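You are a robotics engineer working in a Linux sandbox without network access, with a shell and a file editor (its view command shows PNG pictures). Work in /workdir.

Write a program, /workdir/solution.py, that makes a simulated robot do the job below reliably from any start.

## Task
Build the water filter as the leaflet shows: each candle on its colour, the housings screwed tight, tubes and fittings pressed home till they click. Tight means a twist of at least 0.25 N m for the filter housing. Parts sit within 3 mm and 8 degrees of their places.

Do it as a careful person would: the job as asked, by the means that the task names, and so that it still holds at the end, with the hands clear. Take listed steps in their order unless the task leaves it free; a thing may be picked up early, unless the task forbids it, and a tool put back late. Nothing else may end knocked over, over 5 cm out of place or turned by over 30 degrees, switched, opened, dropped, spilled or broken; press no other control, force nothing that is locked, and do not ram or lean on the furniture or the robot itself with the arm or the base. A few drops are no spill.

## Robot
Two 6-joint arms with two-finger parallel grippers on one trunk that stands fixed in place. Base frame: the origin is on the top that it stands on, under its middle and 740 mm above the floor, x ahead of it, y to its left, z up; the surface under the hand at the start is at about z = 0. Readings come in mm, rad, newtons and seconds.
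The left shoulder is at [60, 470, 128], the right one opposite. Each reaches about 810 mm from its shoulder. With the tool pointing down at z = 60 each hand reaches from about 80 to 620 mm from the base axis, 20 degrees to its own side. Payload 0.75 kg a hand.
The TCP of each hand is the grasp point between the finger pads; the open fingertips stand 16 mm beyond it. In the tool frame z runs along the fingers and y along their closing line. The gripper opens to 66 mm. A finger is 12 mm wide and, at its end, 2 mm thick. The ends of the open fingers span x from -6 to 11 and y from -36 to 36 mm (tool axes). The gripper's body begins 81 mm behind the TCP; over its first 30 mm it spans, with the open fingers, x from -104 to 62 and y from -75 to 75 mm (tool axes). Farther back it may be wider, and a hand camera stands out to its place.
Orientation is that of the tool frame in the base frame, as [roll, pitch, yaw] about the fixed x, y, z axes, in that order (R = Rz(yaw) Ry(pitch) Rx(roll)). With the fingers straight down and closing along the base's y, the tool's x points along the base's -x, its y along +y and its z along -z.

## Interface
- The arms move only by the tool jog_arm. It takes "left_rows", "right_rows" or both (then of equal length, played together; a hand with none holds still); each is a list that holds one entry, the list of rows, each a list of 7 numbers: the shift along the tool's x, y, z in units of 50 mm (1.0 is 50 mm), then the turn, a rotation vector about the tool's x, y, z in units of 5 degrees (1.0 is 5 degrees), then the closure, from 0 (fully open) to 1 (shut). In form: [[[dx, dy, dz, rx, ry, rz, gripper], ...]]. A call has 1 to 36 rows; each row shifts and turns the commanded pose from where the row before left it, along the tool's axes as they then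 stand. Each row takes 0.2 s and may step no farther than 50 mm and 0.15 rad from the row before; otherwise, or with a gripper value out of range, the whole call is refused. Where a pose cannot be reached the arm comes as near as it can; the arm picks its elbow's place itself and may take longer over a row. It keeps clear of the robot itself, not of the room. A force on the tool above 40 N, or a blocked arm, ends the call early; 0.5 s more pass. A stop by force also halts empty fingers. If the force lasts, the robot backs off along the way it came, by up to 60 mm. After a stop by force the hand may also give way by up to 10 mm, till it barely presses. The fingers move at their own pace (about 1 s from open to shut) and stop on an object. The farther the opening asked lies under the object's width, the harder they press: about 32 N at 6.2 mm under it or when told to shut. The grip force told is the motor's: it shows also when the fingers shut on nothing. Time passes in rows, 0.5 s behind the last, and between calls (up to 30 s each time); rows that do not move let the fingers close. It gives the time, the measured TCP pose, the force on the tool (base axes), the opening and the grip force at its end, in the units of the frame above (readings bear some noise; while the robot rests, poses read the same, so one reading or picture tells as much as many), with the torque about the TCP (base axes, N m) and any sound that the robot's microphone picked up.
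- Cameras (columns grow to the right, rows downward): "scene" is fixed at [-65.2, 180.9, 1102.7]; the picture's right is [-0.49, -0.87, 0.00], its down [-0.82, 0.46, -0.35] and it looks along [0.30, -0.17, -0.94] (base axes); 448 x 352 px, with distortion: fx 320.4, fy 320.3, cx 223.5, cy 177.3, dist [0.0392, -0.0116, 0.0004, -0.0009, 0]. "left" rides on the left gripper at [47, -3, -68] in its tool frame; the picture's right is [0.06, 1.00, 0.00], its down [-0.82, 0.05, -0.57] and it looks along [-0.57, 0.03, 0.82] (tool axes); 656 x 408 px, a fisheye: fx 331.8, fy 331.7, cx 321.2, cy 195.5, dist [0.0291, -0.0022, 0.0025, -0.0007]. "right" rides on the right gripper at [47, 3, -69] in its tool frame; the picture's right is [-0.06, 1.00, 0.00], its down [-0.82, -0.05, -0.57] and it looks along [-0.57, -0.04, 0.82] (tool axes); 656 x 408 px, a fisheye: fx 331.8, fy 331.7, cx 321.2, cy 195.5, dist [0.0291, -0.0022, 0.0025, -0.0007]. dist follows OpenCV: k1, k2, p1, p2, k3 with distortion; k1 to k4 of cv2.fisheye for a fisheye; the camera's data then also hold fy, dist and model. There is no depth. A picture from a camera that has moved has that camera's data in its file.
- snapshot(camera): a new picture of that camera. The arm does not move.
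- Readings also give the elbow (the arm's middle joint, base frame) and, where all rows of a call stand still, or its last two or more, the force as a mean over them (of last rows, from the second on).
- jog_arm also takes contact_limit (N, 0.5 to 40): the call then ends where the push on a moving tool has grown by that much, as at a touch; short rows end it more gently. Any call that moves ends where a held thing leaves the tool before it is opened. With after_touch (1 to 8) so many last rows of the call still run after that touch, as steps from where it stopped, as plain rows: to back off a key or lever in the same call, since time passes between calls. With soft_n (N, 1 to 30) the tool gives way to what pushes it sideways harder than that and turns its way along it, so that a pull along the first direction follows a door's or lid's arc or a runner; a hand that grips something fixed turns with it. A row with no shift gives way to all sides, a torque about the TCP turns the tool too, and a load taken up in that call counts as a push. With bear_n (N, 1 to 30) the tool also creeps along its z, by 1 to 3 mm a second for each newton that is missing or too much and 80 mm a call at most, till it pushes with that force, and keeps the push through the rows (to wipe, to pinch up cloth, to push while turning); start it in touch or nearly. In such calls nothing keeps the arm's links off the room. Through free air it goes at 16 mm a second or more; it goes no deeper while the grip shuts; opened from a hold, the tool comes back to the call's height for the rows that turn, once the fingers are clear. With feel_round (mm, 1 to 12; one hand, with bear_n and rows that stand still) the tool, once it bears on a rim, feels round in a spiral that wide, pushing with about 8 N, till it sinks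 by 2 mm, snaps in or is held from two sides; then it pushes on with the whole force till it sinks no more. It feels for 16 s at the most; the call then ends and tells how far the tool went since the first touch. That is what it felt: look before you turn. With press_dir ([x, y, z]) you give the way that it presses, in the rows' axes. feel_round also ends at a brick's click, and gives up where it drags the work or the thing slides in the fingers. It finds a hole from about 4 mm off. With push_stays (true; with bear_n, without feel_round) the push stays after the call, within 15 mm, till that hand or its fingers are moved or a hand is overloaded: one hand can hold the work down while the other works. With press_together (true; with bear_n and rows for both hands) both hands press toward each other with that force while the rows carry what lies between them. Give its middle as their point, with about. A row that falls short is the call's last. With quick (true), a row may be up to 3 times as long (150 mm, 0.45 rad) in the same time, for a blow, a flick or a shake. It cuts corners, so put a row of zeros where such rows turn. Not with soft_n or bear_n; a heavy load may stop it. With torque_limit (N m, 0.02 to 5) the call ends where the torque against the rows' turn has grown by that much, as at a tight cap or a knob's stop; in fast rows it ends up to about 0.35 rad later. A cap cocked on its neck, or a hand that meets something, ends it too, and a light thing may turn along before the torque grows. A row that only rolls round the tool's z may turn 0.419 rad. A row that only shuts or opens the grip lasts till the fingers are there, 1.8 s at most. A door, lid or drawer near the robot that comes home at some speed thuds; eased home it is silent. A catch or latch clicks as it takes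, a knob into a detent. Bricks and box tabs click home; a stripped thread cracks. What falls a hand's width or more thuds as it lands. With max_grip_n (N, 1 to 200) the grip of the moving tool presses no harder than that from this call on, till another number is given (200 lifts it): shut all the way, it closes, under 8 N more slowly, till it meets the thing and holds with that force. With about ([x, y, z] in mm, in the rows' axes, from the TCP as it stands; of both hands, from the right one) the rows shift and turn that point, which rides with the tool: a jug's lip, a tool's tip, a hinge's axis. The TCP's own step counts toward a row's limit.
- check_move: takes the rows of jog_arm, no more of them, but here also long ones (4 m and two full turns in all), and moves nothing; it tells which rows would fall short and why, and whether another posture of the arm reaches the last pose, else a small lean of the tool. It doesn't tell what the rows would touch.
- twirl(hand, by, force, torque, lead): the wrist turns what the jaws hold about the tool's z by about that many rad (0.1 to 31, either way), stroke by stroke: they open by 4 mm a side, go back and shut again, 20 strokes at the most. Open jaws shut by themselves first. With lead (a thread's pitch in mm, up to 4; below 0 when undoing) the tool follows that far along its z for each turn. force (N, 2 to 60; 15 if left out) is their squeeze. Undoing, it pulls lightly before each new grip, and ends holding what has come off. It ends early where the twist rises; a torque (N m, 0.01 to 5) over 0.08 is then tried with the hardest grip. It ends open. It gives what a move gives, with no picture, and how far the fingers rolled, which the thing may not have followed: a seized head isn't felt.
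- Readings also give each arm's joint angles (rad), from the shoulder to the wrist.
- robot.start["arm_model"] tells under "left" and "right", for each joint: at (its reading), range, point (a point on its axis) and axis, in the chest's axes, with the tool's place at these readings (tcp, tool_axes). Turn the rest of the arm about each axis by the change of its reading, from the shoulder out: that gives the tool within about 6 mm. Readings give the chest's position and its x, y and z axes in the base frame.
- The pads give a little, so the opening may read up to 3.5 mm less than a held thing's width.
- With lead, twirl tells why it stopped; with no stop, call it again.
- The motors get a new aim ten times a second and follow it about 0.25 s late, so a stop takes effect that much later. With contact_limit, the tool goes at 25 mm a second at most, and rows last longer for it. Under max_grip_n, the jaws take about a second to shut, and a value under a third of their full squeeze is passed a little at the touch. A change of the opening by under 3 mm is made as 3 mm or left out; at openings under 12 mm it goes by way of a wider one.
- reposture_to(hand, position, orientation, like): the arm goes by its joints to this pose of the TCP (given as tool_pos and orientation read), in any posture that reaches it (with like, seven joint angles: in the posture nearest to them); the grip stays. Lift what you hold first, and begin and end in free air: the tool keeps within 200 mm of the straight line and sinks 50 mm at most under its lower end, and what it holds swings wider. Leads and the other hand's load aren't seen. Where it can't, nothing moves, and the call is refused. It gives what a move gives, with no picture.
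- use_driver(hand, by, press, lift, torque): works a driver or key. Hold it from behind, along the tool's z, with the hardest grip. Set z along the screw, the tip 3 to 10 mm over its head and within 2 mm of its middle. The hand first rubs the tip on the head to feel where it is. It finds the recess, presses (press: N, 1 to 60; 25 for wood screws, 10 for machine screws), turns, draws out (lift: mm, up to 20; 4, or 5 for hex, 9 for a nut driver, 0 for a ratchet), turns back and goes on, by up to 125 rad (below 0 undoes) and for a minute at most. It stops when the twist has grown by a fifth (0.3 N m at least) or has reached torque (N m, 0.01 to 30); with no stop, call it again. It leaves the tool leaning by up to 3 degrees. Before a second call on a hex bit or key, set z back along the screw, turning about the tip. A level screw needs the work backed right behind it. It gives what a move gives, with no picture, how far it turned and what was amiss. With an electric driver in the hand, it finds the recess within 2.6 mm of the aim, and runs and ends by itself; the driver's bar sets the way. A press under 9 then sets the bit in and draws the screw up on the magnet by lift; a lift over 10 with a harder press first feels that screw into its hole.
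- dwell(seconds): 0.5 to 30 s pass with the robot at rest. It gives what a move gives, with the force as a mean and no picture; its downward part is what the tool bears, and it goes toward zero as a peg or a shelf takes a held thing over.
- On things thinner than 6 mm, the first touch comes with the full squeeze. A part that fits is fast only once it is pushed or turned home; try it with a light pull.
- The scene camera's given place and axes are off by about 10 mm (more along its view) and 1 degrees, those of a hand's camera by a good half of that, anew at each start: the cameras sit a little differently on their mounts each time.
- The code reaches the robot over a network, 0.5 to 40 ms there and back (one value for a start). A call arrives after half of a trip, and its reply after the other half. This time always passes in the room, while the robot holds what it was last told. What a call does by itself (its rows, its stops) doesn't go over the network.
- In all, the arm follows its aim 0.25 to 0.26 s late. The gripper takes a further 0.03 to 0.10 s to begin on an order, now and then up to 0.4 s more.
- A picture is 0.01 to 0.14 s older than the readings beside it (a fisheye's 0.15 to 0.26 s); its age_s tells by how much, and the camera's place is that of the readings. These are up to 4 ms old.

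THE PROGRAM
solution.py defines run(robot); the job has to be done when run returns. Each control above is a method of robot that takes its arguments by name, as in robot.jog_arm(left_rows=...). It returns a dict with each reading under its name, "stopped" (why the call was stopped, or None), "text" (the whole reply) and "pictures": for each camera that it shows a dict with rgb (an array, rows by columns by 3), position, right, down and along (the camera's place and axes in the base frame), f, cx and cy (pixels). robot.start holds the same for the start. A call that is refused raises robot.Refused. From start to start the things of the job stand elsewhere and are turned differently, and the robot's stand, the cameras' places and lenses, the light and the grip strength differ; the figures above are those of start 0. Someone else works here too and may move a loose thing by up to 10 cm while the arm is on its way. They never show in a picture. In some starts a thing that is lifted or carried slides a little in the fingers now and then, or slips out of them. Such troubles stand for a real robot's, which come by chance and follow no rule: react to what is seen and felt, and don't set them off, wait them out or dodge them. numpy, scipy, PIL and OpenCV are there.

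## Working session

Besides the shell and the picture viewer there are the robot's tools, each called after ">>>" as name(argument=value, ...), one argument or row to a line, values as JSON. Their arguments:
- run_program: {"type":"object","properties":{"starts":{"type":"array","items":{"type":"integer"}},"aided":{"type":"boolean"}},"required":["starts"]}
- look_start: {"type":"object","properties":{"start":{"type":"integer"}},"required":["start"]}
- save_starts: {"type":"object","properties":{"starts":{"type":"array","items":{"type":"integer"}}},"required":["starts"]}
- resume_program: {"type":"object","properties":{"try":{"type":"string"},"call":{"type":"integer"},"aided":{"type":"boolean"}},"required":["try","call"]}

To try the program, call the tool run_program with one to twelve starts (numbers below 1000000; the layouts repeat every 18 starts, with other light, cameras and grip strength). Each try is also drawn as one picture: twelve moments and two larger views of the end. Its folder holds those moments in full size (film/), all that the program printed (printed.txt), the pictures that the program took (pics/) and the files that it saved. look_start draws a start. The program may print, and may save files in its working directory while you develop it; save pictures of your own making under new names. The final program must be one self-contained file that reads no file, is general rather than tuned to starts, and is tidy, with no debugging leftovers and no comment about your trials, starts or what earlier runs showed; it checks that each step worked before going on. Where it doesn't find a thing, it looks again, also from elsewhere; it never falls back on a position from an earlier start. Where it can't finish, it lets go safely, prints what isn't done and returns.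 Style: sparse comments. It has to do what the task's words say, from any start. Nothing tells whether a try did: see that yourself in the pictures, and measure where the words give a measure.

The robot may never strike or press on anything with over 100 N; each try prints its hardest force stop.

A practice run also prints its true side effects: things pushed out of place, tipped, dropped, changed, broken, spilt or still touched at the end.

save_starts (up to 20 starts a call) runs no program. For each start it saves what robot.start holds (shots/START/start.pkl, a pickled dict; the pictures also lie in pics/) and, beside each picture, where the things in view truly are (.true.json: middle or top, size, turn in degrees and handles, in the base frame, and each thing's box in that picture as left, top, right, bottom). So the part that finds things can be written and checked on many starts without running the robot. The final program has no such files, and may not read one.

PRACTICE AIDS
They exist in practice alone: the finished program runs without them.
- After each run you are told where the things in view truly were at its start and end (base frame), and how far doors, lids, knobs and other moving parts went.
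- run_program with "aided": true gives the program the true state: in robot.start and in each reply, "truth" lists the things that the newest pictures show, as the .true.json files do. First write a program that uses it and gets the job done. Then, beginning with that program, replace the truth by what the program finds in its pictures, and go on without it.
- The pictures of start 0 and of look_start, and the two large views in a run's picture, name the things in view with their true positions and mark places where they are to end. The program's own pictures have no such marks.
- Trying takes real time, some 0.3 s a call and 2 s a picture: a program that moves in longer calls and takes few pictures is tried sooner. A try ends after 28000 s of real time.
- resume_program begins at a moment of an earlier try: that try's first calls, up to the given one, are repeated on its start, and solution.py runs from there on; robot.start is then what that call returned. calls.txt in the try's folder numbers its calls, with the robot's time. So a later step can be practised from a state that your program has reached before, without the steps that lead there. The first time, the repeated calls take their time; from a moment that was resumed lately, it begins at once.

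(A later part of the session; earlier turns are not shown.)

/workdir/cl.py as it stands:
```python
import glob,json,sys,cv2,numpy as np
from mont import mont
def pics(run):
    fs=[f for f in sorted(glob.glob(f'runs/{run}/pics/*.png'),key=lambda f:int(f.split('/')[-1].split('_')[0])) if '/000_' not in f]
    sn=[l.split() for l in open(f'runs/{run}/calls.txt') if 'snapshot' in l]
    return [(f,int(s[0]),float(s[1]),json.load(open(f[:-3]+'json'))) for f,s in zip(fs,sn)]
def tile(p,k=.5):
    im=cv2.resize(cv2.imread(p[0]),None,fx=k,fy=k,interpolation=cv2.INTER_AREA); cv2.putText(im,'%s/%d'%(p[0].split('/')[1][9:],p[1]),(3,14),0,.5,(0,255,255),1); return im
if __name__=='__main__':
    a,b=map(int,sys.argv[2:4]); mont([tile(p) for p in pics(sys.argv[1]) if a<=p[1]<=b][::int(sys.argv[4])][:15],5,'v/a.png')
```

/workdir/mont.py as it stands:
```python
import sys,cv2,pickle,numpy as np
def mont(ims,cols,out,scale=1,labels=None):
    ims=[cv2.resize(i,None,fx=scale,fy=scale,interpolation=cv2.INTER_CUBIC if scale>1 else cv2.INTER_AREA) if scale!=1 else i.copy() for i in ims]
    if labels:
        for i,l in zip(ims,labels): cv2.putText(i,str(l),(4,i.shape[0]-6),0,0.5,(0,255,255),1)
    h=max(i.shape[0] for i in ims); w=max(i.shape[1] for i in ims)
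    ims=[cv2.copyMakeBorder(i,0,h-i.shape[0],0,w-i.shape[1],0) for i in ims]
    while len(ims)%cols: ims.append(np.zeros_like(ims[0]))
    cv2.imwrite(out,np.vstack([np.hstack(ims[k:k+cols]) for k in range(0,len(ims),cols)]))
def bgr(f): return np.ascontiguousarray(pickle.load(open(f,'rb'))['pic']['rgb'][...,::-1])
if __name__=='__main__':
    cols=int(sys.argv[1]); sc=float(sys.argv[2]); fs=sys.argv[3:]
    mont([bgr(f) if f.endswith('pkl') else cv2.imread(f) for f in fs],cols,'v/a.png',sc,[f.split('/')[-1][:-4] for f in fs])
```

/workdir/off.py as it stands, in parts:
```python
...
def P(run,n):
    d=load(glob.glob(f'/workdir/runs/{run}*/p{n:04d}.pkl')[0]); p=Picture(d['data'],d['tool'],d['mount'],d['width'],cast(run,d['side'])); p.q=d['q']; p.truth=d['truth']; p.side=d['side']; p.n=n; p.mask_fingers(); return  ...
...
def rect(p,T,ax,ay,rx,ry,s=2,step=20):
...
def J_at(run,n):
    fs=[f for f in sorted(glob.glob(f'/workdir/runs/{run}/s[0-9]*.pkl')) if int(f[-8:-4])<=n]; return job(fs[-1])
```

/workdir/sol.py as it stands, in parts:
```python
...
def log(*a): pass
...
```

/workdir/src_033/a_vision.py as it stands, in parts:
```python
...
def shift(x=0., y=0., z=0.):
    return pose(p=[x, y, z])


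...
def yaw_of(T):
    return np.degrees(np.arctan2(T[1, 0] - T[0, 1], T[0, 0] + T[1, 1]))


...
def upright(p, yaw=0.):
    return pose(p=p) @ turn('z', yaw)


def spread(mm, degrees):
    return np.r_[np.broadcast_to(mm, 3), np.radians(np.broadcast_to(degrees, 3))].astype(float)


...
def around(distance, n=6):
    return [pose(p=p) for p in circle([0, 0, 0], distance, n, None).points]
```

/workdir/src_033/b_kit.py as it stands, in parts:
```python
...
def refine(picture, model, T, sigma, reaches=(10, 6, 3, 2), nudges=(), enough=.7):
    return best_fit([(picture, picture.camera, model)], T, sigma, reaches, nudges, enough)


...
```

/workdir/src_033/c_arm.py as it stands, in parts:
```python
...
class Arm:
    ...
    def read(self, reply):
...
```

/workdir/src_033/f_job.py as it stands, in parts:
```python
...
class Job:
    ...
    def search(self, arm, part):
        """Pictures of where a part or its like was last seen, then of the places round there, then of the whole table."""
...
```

View /workdir/v/a.png

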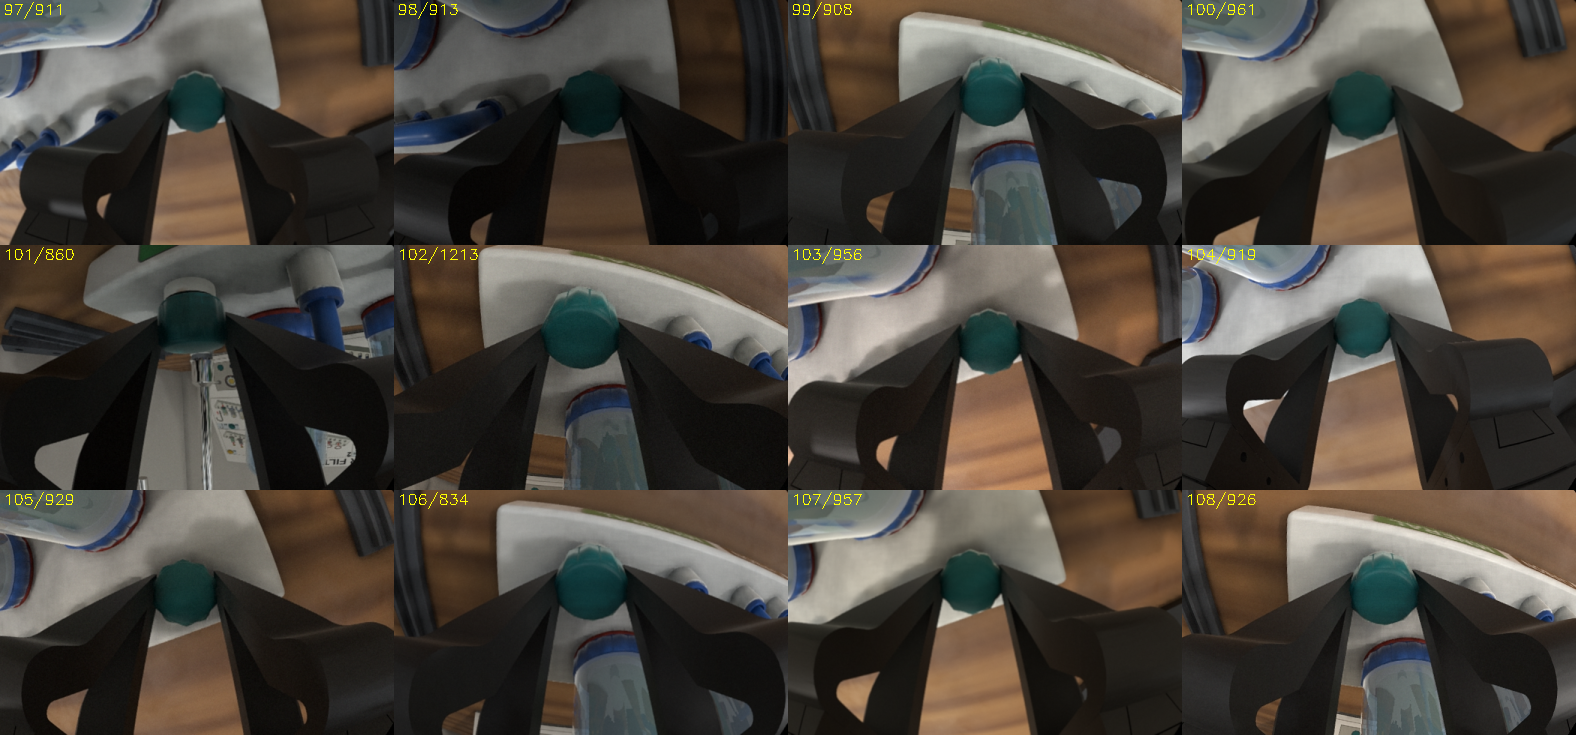

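View /workdir/v/b.png

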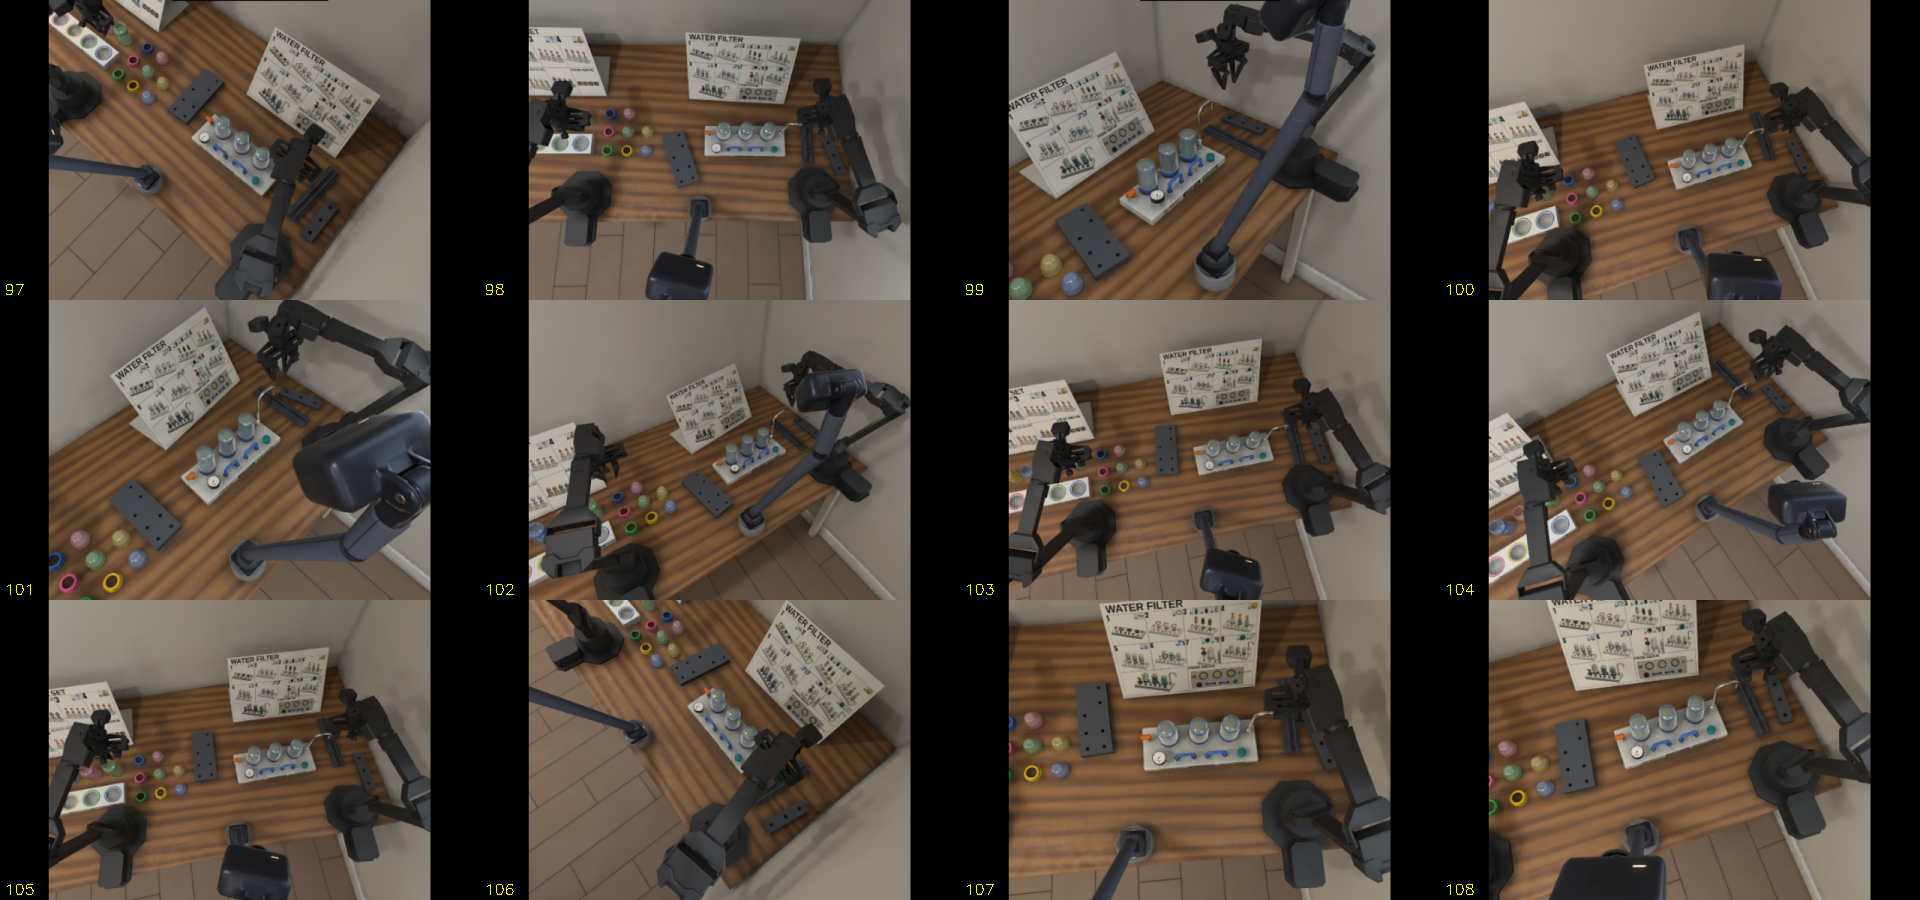

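```bash
cd /workdir && python3 - <<'E'
from cl import *
ps=[p for p in pics('033_start102') if 370<=p[1]<=612]
print(len(ps))
mont([tile(p,.33) for p in ps[:56]],8,'v/a.png')
E
cat src/a_vision.py
```

```text
52
"""Builds the three-stage water filter in the order of its leaflet."""
from collections import namedtuple
from contextlib import suppress
from copy import copy
from functools import partial
from itertools import product

import cv2
import numpy as np
from scipy.optimize import least_squares
from scipy.spatial.transform import Rotation

UP = np.array([0., 0., 1.])


class Trouble(Exception):
    pass


# ---------------------------------------------------------------- geometry

def pose(R=None, p=None):
    T = np.eye(4)
    if R is not None:
        T[:3, :3] = R
    if p is not None:
        T[:3, 3] = p
    return T


def shift(x=0., y=0., z=0.):
    return pose(p=[x, y, z])


def rot(v):
    return cv2.Rodrigues(np.asarray(v, float))[0]


def turn(axis, degrees):
    return pose(rot(np.eye(3)['xyz'.index(axis)] * np.radians(degrees)))


def inv(T):
    return pose(T[:3, :3].T, -T[:3, :3].T @ T[:3, 3])


def rotvec(R):
    return Rotation.from_matrix(R).as_rotvec()


def from_vec(x):
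    return pose(rot(x[3:]), x[:3])


def to_vec(T):
    return np.r_[T[:3, 3], rotvec(T[:3, :3])]


def apply(T, points):
    return np.asarray(points, float) @ T[:3, :3].T + T[:3, 3]


def unit(v):
    return v / (np.linalg.norm(v, axis=-1, keepdims=True) + 1e-12)


def yaw_of(T):
    return np.degrees(np.arctan2(T[1, 0] - T[0, 1], T[0, 0] + T[1, 1]))


def tilt_of(T):
    return np.degrees(np.arccos(np.clip(T[2, 2], -1, 1)))


def upright(p, yaw=0.):
    return pose(p=p) @ turn('z', yaw)


def spread(mm, degrees):
    return np.r_[np.broadcast_to(mm, 3), np.radians(np.broadcast_to(degrees, 3))].astype(float)


def ramp(x, a, b):
    return np.clip((x - a) / (b - a), 0, 1)


# ---------------------------------------------------------------- pictures

def tint(colours, name):
    """How well white-balanced colours match a named material, from 0 to 1."""
    if name is None:
        return np.ones(colours.shape[:-1], np.float32)
    flat = np.maximum(colours, 1e-3).astype(np.float32).reshape(-1, 1, 3)
    h, s, v = np.moveaxis(cv2.cvtColor(flat, cv2.COLOR_RGB2HSV).reshape(colours.shape), -1, 0)
    hue, sat, val = TINTS[name]
    fit = 1. if hue is None else ramp(np.abs((h - hue[0] + 180) % 360 - 180), hue[1] + hue[2], hue[1])
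    for x, edges in ((s, sat), (v, val)):
        for none, full in edges:
            fit = fit * ramp(x, none, full)
    return fit


TINTS = {
    'blue': ((218, 18, 8), [(.25, .5)], [(.12, .2)]),
    'green': ((135, 25, 8), [(.2, .4)], [(.08, .15)]),
    'teal': ((180, 16, 8), [(.25, .45)], [(.08, .15)]),
    'petrol': ((180, 22, 10), [(.15, .3)], [(.04, .08)]),
    'cream': ((42, 10, 8), [(.08, .17), (.48, .38)], [(.35, .5)]),
    'yellow': ((45, 8, 5), [(.55, .7)], [(.25, .4)]),
    'ochre': ((45, 9, 5), [(.3, .45)], [(.05, .1)]),
    'orange': ((20, 7, 4), [(.62, .74)], [(.15, .28)]),
    'amber': ((20, 11, 5), [(.4, .6)], [(.12, .22)]),
    'glass': ((215, 25, 15), [(.02, .1), (.55, .45)], [(.3, .42)]),
    'red': ((2, 10, 8), [(.35, .55)], [(.2, .32)]),
    'wood': ((27, 8, 8), [(.25, .4)], [(.12, .2)]),
    'black': (None, [(.4, .25)], [(.42, .3)]),
    'dark': (None, [], [(.4, .28)]),
    'grey': (None, [(.25, .14)], [(.3, .42)]),
    'white': (None, [(.2, .1)], [(.45, .65)]),
}

Edge = namedtuple('Edge', 'points tangents outward inner outer')
Fit = namedtuple('Fit', 'T hits tried')


def line(a, b, outward, n, inner, outer=None):
    a, b = np.array(a, float), np.array(b, float)
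    points = a + np.linspace(0, 1, n)[:, None] * (b - a)
    return Edge(points, np.tile(unit(b - a), (n, 1)), np.tile(np.array(outward, float), (n, 1)), inner, outer)


def circle(centre, radius, n, inner, outer=None, hole=False):
    a = np.arange(n) * 2 * np.pi / n
    out = np.c_[np.cos(a), np.sin(a), 0 * a]
    return Edge(centre + radius * out, np.cross(UP, out), -out if hole else out, inner, outer)


def keep(edge, chosen):
    return Edge(*(field[chosen] for field in edge[:3]), *edge[3:])


def facing(edge, eye):
    return (edge.outward * unit(eye - edge.points)).sum(1)


def far(edge, eye, limit=.05):
    return keep(edge, facing(edge, eye) < limit)


def near(edge, eye, limit=.05):
    return keep(edge, facing(edge, eye) > limit)


def seam(radius, z, way, eye, inner):
    """The near half of a line round a cylinder, at which its colour ends on the way up or down."""
    edge = near(circle([0, 0, z], radius, 48, inner), eye, .2)
    return edge._replace(outward=0 * edge.outward + way * UP)


def flanks(path, radius, eye, inner, outer=None):
    """The two outlines of a round bar that runs along path."""
    path = np.asarray(path, float)
    along = unit(np.gradient(path, axis=0))
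    sight = eye - path
    across = sight - (sight * along).sum(1)[:, None] * along
    k = np.minimum(radius / np.linalg.norm(across, axis=1), 1)[:, None]
    clear = (np.linalg.norm(across, axis=1) > .25 * np.linalg.norm(sight, axis=1)) & (k[:, 0] < .95)
    edges = []
    for side in (-1, 1):
        out = k * unit(across) + side * np.sqrt(1 - k * k) * unit(np.cross(along, across))
        edges.append(keep(Edge(path + radius * out, along, out, inner, outer), clear))
    return edges


def post(z0, z1, n, x=0., y=0.):
    return np.c_[np.full(n, x), np.full(n, y), np.linspace(z0, z1, n)]


def bend(y, z, radius, first, last, n=8):
    a = np.radians(np.linspace(first, last, n))
    return np.c_[0 * a, y + radius * np.cos(a), z + radius * np.sin(a)]


def lathe(*profile, n=60):
    """Points on a round solid, from (radius, height) pairs."""
    return np.concatenate([circle([0, 0, z], radius, n, None).points for radius, z in profile])


def pipe(path, radius):
    """The convex pieces of a round bar that runs along a path in the y-z plane."""
    legs = unit(np.diff(path, axis=0))
    cuts = [apply(pose(np.c_[[1, 0, 0], np.cross(along, [1, 0, 0]), along], p), lathe((radius, 0), n=36))
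            for p, along in zip(path, unit(np.r_[legs[:1], legs] + np.r_[legs, legs[-1:]]))]
    return [np.r_[a, b] for a, b in zip(cuts, cuts[1:])]


def outline(solids, eye, step, inner, outer=None):
    """The outline of a body made of convex solids, with a point every so many mm."""
    sight = np.concatenate(solids).mean(0) - eye
    right = unit(np.cross(sight, np.eye(3)[np.abs(sight).argmin()]))
    frame = np.c_[right, np.cross(unit(sight), right)] * (sight @ sight)
    hulls, pieces = [], []

    def flatten(points):
        return (points - eye) @ frame / ((points - eye) @ sight)[:, None]

    for points in solids:
        flat = flatten(points)
        hull = cv2.convexHull(flat.astype(np.float32), returnPoints=False)[:, 0]
        hull = np.r_[hull, hull[0]]
        sides = np.diff(flat[hull], axis=0)
        run = np.r_[0, np.linalg.norm(sides, axis=1).cumsum()]
        share, k = np.modf(np.interp(np.arange(step / 2, run[-1], step), run, np.arange(len(run))))
        a, b = points[hull[k.astype(int)]], points[hull[k.astype(int) + 1]]
        spots = a + share[:, None] * (b - a)
        out = unit(np.cross(b - a, spots - eye))
        pieces.append((spots, unit(b - a), out * np.sign((out * (spots - points.mean(0))).sum(1))[:, None]))
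        hulls.append((flat[hull[:-1]], unit(sides[:, ::-1] * [-1, 1])))
    edge = Edge(*map(np.concatenate, zip(*pieces)), inner, outer)
    flat = flatten(edge.points + .1 * edge.outward)
    depth = np.max([(flat @ inward.T - (corners * inward).sum(1)).min(1) for corners, inward in hulls], 0)
    return keep(edge, depth < .03)


def body(colour, step, *solids):
    return lambda eye: [outline(solids, eye, step, colour)]


def placed(model, T):
    back, R = inv(T), T[:3, :3].T
    return lambda eye: [Edge(apply(T, e.points), e.tangents @ R, e.outward @ R, *e[3:]) for e in model(apply(back, eye))]


def finger_model(width):
    def model(eye):
        edges = []
        for s in (-1, 1):
            y = width / 2
            front, back = np.array([8.66, s * (y - .24), 14.76]), np.array([-1.18, s * (y - .24), 14.76])
            root, rim, ridge = np.array([-21.17, s * (y + 5.36), -40]), front + [0, s * 1.97, 0], [15.54, s * (y + 17), -20]
            edges += [line(.85 * front + .15 * back, .15 * front + .85 * back, [0, -s, 1], 12, 'dark'),
                      line(.95 * back + .05 * root, root, [-1, -s, 0], 30, 'dark'),
                      line(.95 * rim + .05 * np.array(ridge), ridge, [1, s, 1], 30, 'dark')]
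        return edges
    return model


def in_sight(eye, points, posts):
    x, y, radius, z0, z1 = (np.array(posts) - [*eye[:2], 0, eye[2], eye[2]]).T
    dx, dy, dz = (points - eye + 1e-9).T[..., None]
    t0, t1 = np.sort([z0 / dz, z1 / dz], 0).clip(0, 1)
    t = np.clip((dx * x + dy * y) / (dx * dx + dy * dy), t0, t1)
    return ((t1 <= t0) | (np.hypot(t * dx - x, t * dy - y) > radius)).all(1)


class Picture:
    """A hand camera's picture, with the camera's place in the room and in the tool."""

    def __init__(self, data, tool, mount, width, cast=None):
        self.data, self.tool, self.mount, self.width = data, tool, mount, width
        rgb = data['rgb'].astype(np.float32)
        smooth = cv2.GaussianBlur(rgb, (0, 0), 1.5)
        low = smooth.min(2)
        white = np.median(smooth[low >= np.percentile(low, 96)], 0)
        self.cast = np.clip(white / white[1], [.86, 1, .84], [1.16, 1, 1.1]) if cast is None else cast
        self.img = cv2.GaussianBlur(rgb / np.float32(self.cast * np.clip(white[1], 165, 240)), (0, 0), .7)
        self.free = np.ones(low.shape, np.uint8)
        self.free[:4], self.free[-4:], self.free[:, :4], self.free[:, -4:] = 0, 0, 0, 0
        self.screens = []

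    @property
    def camera(self):
        return self.tool @ self.mount

    def behind(self, posts):
        """The same picture, without what these posts hide."""
        picture = copy(self)
        picture.screens = posts
        return picture

    def mask_fingers(self):
        for s in (-1, 1):
            y = self.width / 2
            corners = np.array([(9.5, y - 1, 15.3), (-1.8, y - 1, 15.3), (-34, y + 8, -75), (-34, y + 90, -75), (30, y + 60, -68),
                                (24, y + 45, -38), (19, y + 21, -24), (9.5, y + 2.3, 15.3)]) * [1, s, 1]
            outline = np.concatenate([np.linspace(a, b, 12) for a, b in zip(corners, np.roll(corners, -1, 0))])
            cv2.fillPoly(self.free, [self.project(apply(inv(self.mount), outline)).round().astype(np.int32)], 0)

    def project(self, P):
        d = self.data
        r = np.hypot(P[..., 0], P[..., 1]) + 1e-9
        angle = np.arctan2(r, P[..., 2])
        k = angle * np.polyval([*d['dist'][::-1], 1], np.minimum(angle, 1.6) ** 2) / r
        return np.stack([d['f'] * P[..., 0] * k + d['cx'], d['fy'] * P[..., 1] * k + d['cy']], -1)

    def on_level(self, uv, z):
        """Where the sight lines through these pixels meet the level z."""
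        d = self.data
        xy = (np.asarray(uv, float) - [d['cx'], d['cy']]) / [d['f'], d['fy']]
        angle = bent = np.linalg.norm(xy, axis=-1, keepdims=True) + 1e-9
        for _ in range(6):
            angle = bent / np.polyval([*d['dist'][::-1], 1], angle ** 2)
        C = self.camera
        ray = np.concatenate([np.sin(angle) * xy / bent, np.cos(angle)], -1) @ C[:3, :3].T
        return C[:3, 3] + ray * (z - C[2, 3]) / np.minimum(ray[..., 2:], -1e-3)

    def sample(self, uv):
        grid = uv.reshape(len(uv), -1, 2).astype(np.float32)
        return cv2.remap(self.img, grid, None, cv2.INTER_CUBIC, borderMode=cv2.BORDER_REPLICATE).reshape(*uv.shape[:-1], 3)

    def shows(self, Pc):
        """Which points, given in the camera's frame, are neither masked nor behind a known post."""
        uv = self.project(Pc)
        h, w = self.free.shape
        ok = (self.free[np.clip(uv[:, 1], 0, h - 1).astype(int), np.clip(uv[:, 0], 0, w - 1).astype(int)] > 0) & (Pc[:, 2] > 15)
        return ok & in_sight(self.camera[:3, 3], apply(self.camera, Pc), self.screens) if len(self.screens) else ok

    def blobs(self, name, least=25, level=0.):
        """The pixels of each patch of a material that could lie at a level."""
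        mask = ((tint(self.img, name) > .5) & (self.free > 0)).astype(np.uint8)
        if len(self.screens):
            mask[mask > 0] = self.shows(apply(inv(self.camera), self.on_level(np.argwhere(mask)[:, ::-1], level)))
        count, labels, stats, _ = cv2.connectedComponentsWithStats(mask)
        return [np.argwhere(labels == i)[:, ::-1] for i in range(1, count) if stats[i, 4] >= least]

    def plan_view(self, z):
        """The picture as seen from above on the level z, 2 mm a pixel: colours, validity and each pixel's place."""
        C = self.camera
        span = 2 * np.arange(-int(.75 * (C[2, 3] - z)) - 20, int(.75 * (C[2, 3] - z)) + 21)
        spots = np.stack([*np.meshgrid(C[0, 3] + span, C[1, 3] + span), np.full((len(span),) * 2, z)], -1)
        local = apply(inv(C), spots)
        return self.sample(self.project(local)), self.shows(local.reshape(-1, 3)).reshape(len(span), -1), spots

    def trace(self, T, edge, reach):
        """Looks across an edge, placed by T in the camera's frame, for where it really is."""
        edge = keep(edge, self.shows(apply(T, edge.points)))
        if not len(edge.points):
            return np.zeros((0, 3)), np.zeros((0, 2)), np.zeros((0, 2)), 0
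        uv = self.project(apply(T, edge.points))
        along = unit(self.project(apply(T, edge.points + .3 * edge.tangents)) - uv)
        normal = along[:, ::-1] * [-1, 1]
        outward = self.project(apply(T, edge.points + .3 * edge.outward)) - uv
        normal *= np.where((normal * outward).sum(1) < 0, -1, 1)[:, None]
        gap = 4
        steps = np.arange(-int(2 * reach) - gap - 1, int(2 * reach) + gap + 2) * .5
        grid = uv[:, None] + steps[None, :, None] * normal[:, None]
        colours = sum(self.sample(grid + k * along[:, None]) for k in (-1, 0, 1)) / 3
        slope = np.linalg.norm(colours[:, 2:] - colours[:, :-2], axis=2)[:, gap - 1:1 - gap]
        inside = tint(colours, edge.inner)
        match = inside[:, :-2 * gap] * tint(colours, edge.outer)[:, 2 * gap:]
        if edge.inner:
            match = match * (1 - .7 * inside[:, 2 * gap:])
        steps = steps[gap:-gap]
        peak = (slope[:, 1:-1] >= slope[:, 2:]) & (slope[:, 1:-1] > slope[:, :-2])
        score = peak * match[:, 1:-1] * np.sqrt(slope[:, 1:-1]) * (1 - .4 * (steps[1:-1] / reach) ** 2)
        i, j = np.arange(len(uv)), score.argmax(1) + 1
        before, top, after = slope[i, j - 1], slope[i, j], slope[i, j + 1]
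        offset = steps[j] + .25 * (before - after) / np.minimum(before - 2 * top + after, -1e-6)
        ok = (score[i, j - 1] > 0) & (match[i, j] > .2) & (top * np.minimum(1.5 * match[i, j], 1) ** 2 > .025)
        return edge.points[ok], (uv + offset[:, None] * normal)[ok], normal[ok], len(uv)


def fit(views, T0, sigma, reaches=(12, 6, 3, 2), start=None):
    """Fits a pose near T0 to the edges of views: (picture, camera pose, model) each."""
    x = np.zeros(6) if start is None else to_vec(inv(T0) @ start)
    for reach in reaches:
        found, tried = [], 0
        for picture, camera, model in views:
            T = inv(camera) @ T0 @ from_vec(x)
            traces = [picture.trace(T, edge, reach) for edge in model(inv(T)[:3, 3])]
            found.append((picture, inv(camera) @ T0, *(np.concatenate([t[k] for t in traces]) for k in range(3))))
            tried += sum(t[3] for t in traces)

        def misses(x):
            D = from_vec(x)
            return np.concatenate([((p.project(apply(T @ D, P)) - uv) * n).sum(1) for p, T, P, uv, n in found])

        for scale in (reach / 2, reach / 3, reach / 4, reach / 4):
            r = misses(x)
            J = np.array([(misses(x + 1e-5 * e) - r) * 1e5 for e in np.eye(6)]).T
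            w = 1 / (1 + (r / scale) ** 2) / max(1., reach / 4) ** 2
            x = x - np.linalg.solve(J.T @ (J * w[:, None]) + np.diag(sigma ** -2.), J.T @ (w * r) + x / sigma ** 2)
    depths = np.concatenate([apply(T @ from_vec(x), P)[:, 2] for _, T, P, _, _ in found])
    return Fit(T0 @ from_vec(x), int((np.abs(misses(x)) < np.clip(140 / depths, 1, 1.6)).sum()), tried)


def best_fit(views, T0, sigma, reaches, nudges, enough=.7):
    """The same, begun again from nudged poses for as long as too few of the edges are found."""
    best = fit(views, T0, sigma, reaches)
    for nudge in nudges:
        if best.hits > enough * best.tried:
            break
        found = fit(views, T0 @ nudge, sigma, reaches)
        if found.hits > 1.1 * best.hits + 2:
            best = found
    return best


def around(distance, n=6):
    return [pose(p=p) for p in circle([0, 0, 0], distance, n, None).points]
```

View /workdir/v/a.png

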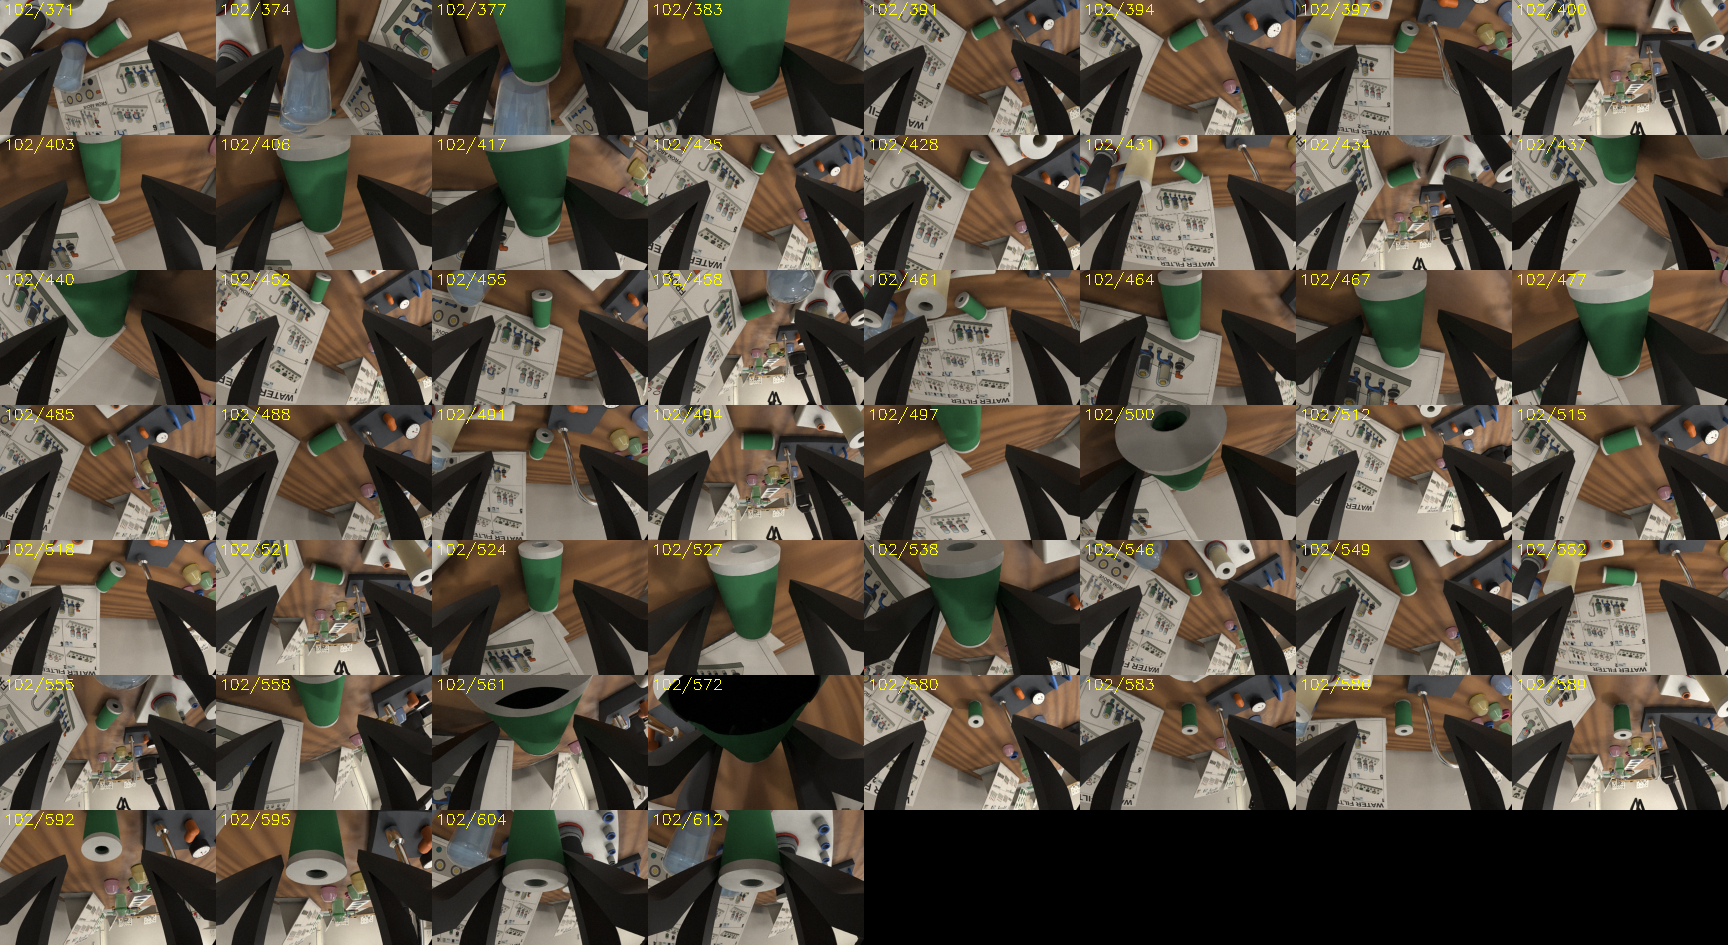

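```bash
cd /workdir && cat smoke.py; echo ------; cat off.py; echo ------; cat dev.py; echo ------; cat exp.py; echo -----; cat exp_drop.py; echo -----; cat build.py; cat ed.py; nproc; ls *.py | tr '\n' ' '
```

```text
import sys,random,collections
from off import *
import sol
random.seed(int(sys.argv[1])); BAD=float(sys.argv[2])
J=job('runs/024_start8/s0061.pkl'); R=J.room; calls=collections.Counter()
class Pic:
    n=0; camera=np.eye(4)
    def behind(s,p): return s
def jog(a,rows,**o):
    T=a.chain(a.q)[0]; J.robot.n+=1
    for r in rows:
        assert np.linalg.norm(r[:3])<=1 and (np.linalg.norm(r[3:6])*5<=8.6 or abs(r[5])*5<24) and 0<=r[6]<=1,r
        T=T@from_vec(np.array(r[:6])*spread(50,5))
    q=a.solve(T,getattr(a,'want',a.q)); a.q=a.want=q
    p=J.loads[a]; a.width=max(66*(1-rows[-1][6]),(p.width if not getattr(p,'gone',0) else 0) if p else 53 if sys._getframe(2).f_code.co_name=='screw' else 0)
    a.force=np.zeros(3); a.torque=np.array([0,0,random.random()]); a.reply={'stopped':'x' if 'torque_limit' in o and random.random()<.5 else None,a.side+'_finger_force':0}
    if sys._getframe(1).f_code.co_name=='bear' and random.random()<.15: a.heard+='snap'
    return a.reply
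dr=Arm.drive
def drive(a,goals,*x,**k): a.want=goals[-1]; a.slack=0*a.slack; return dr(a,goals,*x,**k)
sol.PLAY=0*sol.PLAY
Arm.jog=jog; Arm.drive=drive; Arm.look=lambda a:Pic(); Arm.may_go=lambda a,T:True
def refine(p,m,T,*a,**k):
    f=sys._getframe(1).f_code.co_name; calls[f]+=1; m(np.array([60.,20,150]))
    if f=='inspect' and random.random()<.4: T=T@shift(z=5)@turn('x',10)
    return Fit(T,10 if random.random()<BAD else 100,120)
sol.refine=refine; R.update=lambda p:[q for q in R.parts if random.random()>BAD]
sol.log=lambda *a: print(*a,end=' | ') if 'TROUBLE' in a[0] or '===' in a[0] else None
for a in (J.right,J.left): a.q=a.joints_for(hand_at([280,np.sign(a.points[0,1])*400,260])); a.heard=''
J.prepare=lambda:None; J.robot.Refused=KeyboardInterrupt; sol.Job=lambda r:J
for name,place in STEPS[:int(sys.argv[3])]:
    p=next(p for p in R.parts if p.name==name and not p.done); p.done=p.fitted=True; p.place=place; p.T=R.head@place
del sol.STEPS[:int(sys.argv[3])]

tv=sol.travel; dropped=set()
def travel(room,arm,goal,part=None):
    try: tv(room,arm,goal,part)
    except Trouble:
        pickle.dump((arm.side,arm.q,goal,room.parts.index(part) if part else None,[{k:v for k,v in vars(p).items() if k not in('kind','model')} for p in room.parts],arm.width),open('noway%s.pkl'%sys.argv[1],'wb')); raise
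    if part and part.name in FALLEN and part not in dropped and random.random()<float(sys.argv[4]):
        dropped.add(part); part.gone=1; T=upright([random.uniform(150,230),random.uniform(-250,60),0],random.uniform(0,360))@turn('y',random.choice(FALLEN[part.name].tilts))
        part.truly=shift(z=-part.lowest(T))@T; raise Trouble('drop')
sol.travel=travel
lg=Job.let_go
def let_go(s,a): p=s.loads[a]; lg(s,a); p.truly=p.T
Job.let_go=let_go
def sf(p,part): part.gone=0; return [Fit(getattr(part,'truly',part.T),100,120)]
R.sight_fallen=sf; R.pin_down=lambda ps,part: sf(0,part)[0]; R.map_ground=lambda *a:None; R.ground[:]=0; R.ground.flat[R.on_plate(CELLS.reshape(-1,3))]=30; R.ground[CELLS[...,0]>360]=22
sol.log=lambda *a: print(*[round(v) if isinstance(v,float) and v<1e9 else v for v in a[:3]],end=' | ') if a[0] in(' TROUBLE','=====',' relay?',' plan') else None
sol.dg=dg; sol.run(J.robot); print(calls)
------
from sol import *
import pickle,glob
from mont import mont
np.set_printoptions(precision=2, suppress=True, linewidth=200)
def load(f): return pickle.load(open(f,'rb'))
def dg(T):
    x = to_vec(T); return np.r_[x[:3], np.degrees(x[3:])]
_C={}
def cast(run,side):
    if (run,side) not in _C:
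        ds=[d for d in map(load,sorted(glob.glob(f'/workdir/runs/{run}/p00[0-5]*.pkl'))) if d['side']==side][1:6]
        _C[run,side]=np.median([Picture(d['data'],0,0,0).cast for d in ds],0) if ds else None
    return _C[run,side]
def P(run,n):
    d=load(glob.glob(f'/workdir/runs/{run}*/p{n:04d}.pkl')[0]); p=Picture(d['data'],d['tool'],d['mount'],d['width'],cast(run,d['side'])); p.q=d['q']; p.truth=d['truth']; p.side=d['side']; p.n=n; p.mask_fingers(); return p
def show(p,items=(),scale=1,crop=None,reach=2):
    im=cv2.resize(np.ascontiguousarray(p.data['rgb'][...,::-1]),None,fx=scale,fy=scale,interpolation=cv2.INTER_CUBIC)
    def dots(uv,col):
        for q in (np.asarray(uv).reshape(-1,2)+.5)*scale-.5:
            if 0<=q[0]<im.shape[1]-1 and 0<=q[1]<im.shape[0]-1: im[int(q[1]):int(q[1])+2,int(q[0]):int(q[0])+2]=col
    for T,model in items:
        Tc=inv(p.camera)@T
        if not callable(model): dots(p.project(apply(Tc,model)),(255,0,255)); continue
        for e in model(inv(Tc)[:3,3]):
            dots(p.project(apply(Tc,e.points)),(0,0,255)); dots(p.trace(Tc,e,reach)[1],(0,255,0))
    if crop is not None:
        c,h=crop; c=np.asarray(c,float)
        if len(c)==3: c=p.project(apply(inv(p.camera),c))
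        im=cv2.getRectSubPix(im,(int(2*h*scale),int(2*h*scale)),tuple(float(round(v*scale))+.5 for v in c))
    cv2.putText(im,str(p.n),(3,14),0,.5,(0,255,255),1)
    return im
def rect(p,T,ax,ay,rx,ry,s=2,step=20):
    X,Y=np.meshgrid(np.arange(rx[0],rx[1],1/s),np.arange(ry[0],ry[1],1/s))
    Q=X[...,None]*np.array(ax,float)+Y[...,None]*np.array(ay,float)
    uv=p.project(apply(inv(p.camera)@T,Q)).astype(np.float32)
    im=cv2.remap(np.ascontiguousarray(p.data['rgb'][...,::-1]),uv,None,cv2.INTER_CUBIC)
    ov=im.copy()
    for x in np.arange(np.ceil(rx[0]/step)*step,rx[1],step):
        u=int((x-rx[0])*s); cv2.line(ov,(u,0),(u,9999),(0,255,0),1); cv2.putText(im,'%d'%x,(u+1,10),0,.33,(0,0,255),1)
    for y in np.arange(np.ceil(ry[0]/step)*step,ry[1],step):
        v=int((y-ry[0])*s); cv2.line(ov,(0,v),(9999,v),(0,255,0),1); cv2.putText(im,'%d'%y,(1,v-1),0,.33,(0,0,255),1)
    return cv2.addWeighted(im,.8,ov,.2,0)
def job(f):
    n,arms,room,parts=load(glob.glob(f)[0]); J=Job.__new__(Job)
    for side in arms:
        a=Arm.__new__(Arm); vars(a).update(arms[side]); a.q=a.zero; a.width=66; setattr(J,side,a)
    J.room=Room([J.right,J.left]); vars(J.room).update(room)
    for p,d in zip(J.room.parts,parts): vars(p).update(d); p.name=p.name.replace('lost ',''); p.kind=KINDS[p.name]
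    J.loads={J.right:None,J.left:None}; J.busy=None; J.robot=type('R',(),dict(n=0,t=0))
    return J
if __name__=='__main__':
    import sys
    mont([show(P(sys.argv[1],int(n))) for n in sys.argv[3:]],int(sys.argv[2]),'/workdir/v/a.png')
def J_at(run,n):
    fs=[f for f in sorted(glob.glob(f'/workdir/runs/{run}/s[0-9]*.pkl')) if int(f[-8:-4])<=n]; return job(fs[-1])
------


CALLS=[]
import sys, pickle, traceback, time
np.set_printoptions(precision=2, suppress=True, linewidth=200)
_log = open('log.txt', 'w')
def log(*a, **k):
    print(*a, file=_log, **k); _log.flush()
def dg(T):
    x = to_vec(T); return np.r_[x[:3], np.degrees(x[3:])]
class Spy:
    def __init__(s, robot, n=0):
        s._r = robot; s.n = n; s.start = robot.start; s.Refused = robot.Refused; s.truth = None; s.t = 0
    def __getattr__(s, name):
        f = getattr(s._r, name)
        def call(**kw):
            r = f(**kw); s.n += 1; s.truth = r.get('truth') or s.truth; s.t = r.get('t', s.t)
            if name=='jog_arm': CALLS.append((s.n,sys._getframe(2).f_code.co_name,sys._getframe(3).f_code.co_name,kw,{k:v for k,v in r.items() if k=='t' or k=='stopped' or k.startswith(list(kw)[0][:4])}))
            extra = [l for l in r['text'].split('\n') if not l.startswith(('left', 'right', 'chest', 't:', 'taken', 'stops so far', 'stopped in', 'hardest press'))]
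            if extra or r.get('stopped'): log('   #%d t=%.0f' % (s.n, s.t), name, (r.get('stopped') or '').split('; the comm')[0], extra)
            return r
        return call
_look = Arm.look
PICS = []
def _dlook(self, *a, **k):
    p = _look(self, *a, **k)
    n = self.robot.n
    pickle.dump(dict(data=p.data, tool=p.tool, mount=p.mount, width=p.width, q=p.q, side=self.side, truth=self.robot.truth), open('p%04d.pkl' % n, 'wb'))
    p.n = n
    return p
Arm.look = _dlook
STATE = None
def save_state(J):
    arms = {a.side: {k: getattr(a, k) for k in ('offsets', 'base', 'slack', 'mount', 'closure', 'axes', 'points', 'zero', 'limits', 'home', 'side', 'cast')} for a in (J.right, J.left)}
    room = {k: v for k, v in vars(J.room).items() if k != 'parts'}
    parts = [{k: v for k, v in vars(p).items() if k not in ('kind', 'model')} for p in J.room.parts]
    pickle.dump((J.robot.n, arms, room, parts), open('s%04d.pkl' % J.robot.n, 'wb')); log('STATE', J.robot.n); pickle.dump(CALLS,open('calls.pkl','wb'))
def checkpoint(J):
    J.right.jog(J.right.still(1)); save_state(J)
def begin(robot):
    if STATE is None:
        J = Job(Spy(robot)); J.prepare(); checkpoint(J); return J
    import base64
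    n, arms, room, parts = pickle.loads(base64.b64decode(STATE)); robot = Spy(robot, n)
    init = Arm.__init__
    def restore(a, robot, side):
        a.robot = robot; a.heard = ''; vars(a).update(arms[side]); a.read(robot.start)
    Arm.__init__ = restore; J = Job(robot); Arm.__init__ = init
    vars(J.room).update(room)
    for p, d in zip(J.room.parts, parts): vars(p).update(d); p.kind = KINDS[p.name]
    J.loads[J.right] = next((p for p in J.room.parts if p.hold is not None), None); J.busy = J.left if J.left.tool[1, 3] < 350 else J.right
    return J
TN={'cream candle':'sediment','black candle':'carbon','green candle':'mineral'}
def nt(J,name,T):
    name=getattr(name,'name',name); name=TN.get(name,name)
    ts=[t for t in J.robot.truth or [] if name in t['name']]
    if ts:
        t=min(ts,key=lambda t:np.linalg.norm(np.array(t['centre'][:2])-T[:2,3])); return 'TRUE %s z%s tilt %s yaw %s'%(t['centre'][:2],t['foot_top_z'],t['tilt'],t['yaw'])
    return ''
def noway(room,arm,goal,part):
    pickle.dump((arm.side,arm.q,arm.width,goal,part and (part.name,part.hold),room.posts(part)),open('w%04d.pkl'%arm.robot.n,'wb')); return arm.robot.n
------
def run(robot):
    J=begin(robot); t0=time.time()
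    def guard(f,*a):
        try: f(*a)
        except Exception as e:
            log('FAILED',f.__name__,a[:1],e if isinstance(e,Trouble) else traceback.format_exc())
            try:
                arm=J.busy; J.recover(arm); J.put_back(arm)
            except Exception:
                log(traceback.format_exc())
                if J.loads[arm]: J.let_go(arm)
            return True
    ps=J.persist
    def persist(step,f,n=5):
        n0=J.robot.n
        def limited():
            if J.robot.n>n0+260: raise RuntimeError('too long')
            return step()
        try: ps(limited,f,n)
        except RuntimeError: raise Trouble(f)
    J.persist=persist
    n=sum(p.done for p in J.room.parts)
    for k,(name,place) in enumerate(STEPS):
        if k<n or J.robot.n>2300: continue
        guard(J.clear_way,name,place)
        if guard(J.install,name,place):
            p=max((p for p in J.room.parts if p.name==name and not p.done),key=lambda p:len(p.tried)+p.lost); p.done=True
            if name=='housing' and not p.fitted: J.room.parts.remove(p)
        checkpoint(J)
    guard(J.finish); log('END',J.robot.n,J.robot.t); pickle.dump(CALLS,open('calls.pkl','wb'))
-----
import random
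_travel=travel; DROPPED=set(); SHARE=.5
def travel(room,arm,goal,part=None):
    if part is None or part in DROPPED or sys._getframe(1).f_code.co_name not in('hook','carry','cover'): return _travel(room,arm,goal,part)
    DROPPED.add(part)
    if part.name not in FALLEN or random.random()>CHANCE.get(part.sort,0): return _travel(room,arm,goal,part)
    jog=arm.jog
    def cut(rows,**o):
        k=random.randint(1,max(len(rows)-2,1)); return jog(rows[:k]+[r[:6]+[max(0.,1-(part.width+14)/66)] for r in rows[k:k+3]]+[[0.]*6+[max(0.,1-(part.width+14)/66)]]*2,**o)
    arm.jog=cut
    try: _travel(room,arm,goal,part)
    except Trouble: pass
    finally: del arm.jog
    arm.slack=np.zeros(6); log(' FORCED DROP',arm.robot.n,(arm.tool@part.hold)[:3,3]); arm.grip(0)
    raise Trouble('dropped')
CHANCE=dict(ring=.3,candle=.4,bung=.4,housing=.4,tube=.5,gauge=.7,elbow=.7,knob=.8)
-----
import sys,glob,base64
s=''.join(open(f).read() for f in sorted(glob.glob('/workdir/src/*.py')))
clean=''.join(l for l in s.splitlines(True) if not l.strip().startswith('log(') and not l.rstrip().endswith('#dev'))
open('/workdir/sol.py','w').write(s+'\ndef log(*a): pass\ndef nt(*a): pass\ndef dg(*a): pass\ndef noway(*a): pass\nimport sys\n')
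if len(sys.argv)==1: s=clean
if len(sys.argv)>1:
    s+=open('/workdir/dev.py').read()
    for f in sys.argv[1:]:
        s+=open(f).read() if f.endswith('.py') else 'STATE = %r\n'%base64.b64encode(open(f,'rb').read())
open('/workdir/solution.py','w').write(s)
A,B,C,D,R,F=['/workdir/src/'+n for n in ('a_vision.py','b_kit.py','c_arm.py','d_calib.py','e_room.py','f_job.py')]
def sub(f,a,b):
    s=open(f).read(); assert s.count(a)==1,(f,s.count(a),a); open(f,'w').write(s.replace(a,b))
def between(f,a,z,b):
    s=open(f).read(); assert s.count(a)==1,(f,s.count(a),a); i=s.index(a); j=s.index(z,i+len(a)) if z else len(s); open(f,'w').write(s[:i]+b+s[j:])
2
ba.py base.py bed.py bias.py build.py cl.py clean_033.py col.py crop.py det.py dev.py dry.py ds.py e1.py e2.py e3.py e4.py e5.py e6.py e7.py e8.py e9.py ed.py ent.py ev.py exp.py exp2.py exp_drop.py exp_mech.py fallen.py fin.py fr.py fr2.py fr3.py fr4.py geo.py hd.py hs.py idx.py lg.py mont.py moved.py nw.py off.py plot.py ra.py ra2.py ra3.py rg.py rn.py rs.py rt.py sec.py sh.py shape.py smoke.py sol.py sol_old.py solution.py t1.py t10.py t11.py t12.py t13.py t14.py t15.py t16.py t17.py t18.py t19.py t2.py t20.py t21.py t3.py t4.py t5.py t6.py t7.py t8.py t9.py tb.py tr.py vis.py 
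```

```bash
cd /workdir && cat > nd.py <<'E'
from off import *
import re,sys
ims=[]
for run in sorted(glob.glob('runs/032_start*')):
    txt=open(run+'/log.txt').read()
    m=re.search(r'===== gauge (\d+)(.*?)=====',txt,re.S)
    if not m: continue
    ns=[int(x) for x in re.findall(r' track (\d+)',m.group(2))][:1]
    for n in ns:
        p=P(run[5:],n); J=J_at(run[5:],n); g=next(q for q in J.room.parts if q.name=='gauge')
        f=refine(p,gauge_model,g.T,spread((7,7,.5),(.3,.3,.01)),(20,10,6,3,2),around(7),.5)
        t=[t for t in p.truth if 'gauge' in t['name']][0]
        T=upright(f.T[:3,3],t['yaw']+90)
        print(run[5:],n,f.hits,f.tried,round(yaw_of(f.T),1),t['yaw']+90)
        ims.append(rect(p,T@shift(z=42),(0,-1,0),(-1,0,0),(-22,22),(-22,22),6,10))
mont(ims,6,'v/a.png')
E
python3 nd.py
```

```text
032_start85 894 103 113 -9.0 -4.0
032_start86 770 106 114 -3.7 -3.0
032_start87 986 103 114 -1.6 4.0
032_start88 735 106 113 -0.3 -2.0
032_start89 704 110 114 10.0 7.0
032_start90 724 104 113 -4.4 -2.0
032_start91 743 109 113 -1.7 0.0
032_start92 738 107 114 -7.5 -5.0
032_start93 912 110 114 1.3 4.0
032_start94 728 91 115 2.7 4.0
032_start95 731 109 113 4.3 2.0
032_start96 777 105 113 -2.0 1.0
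```

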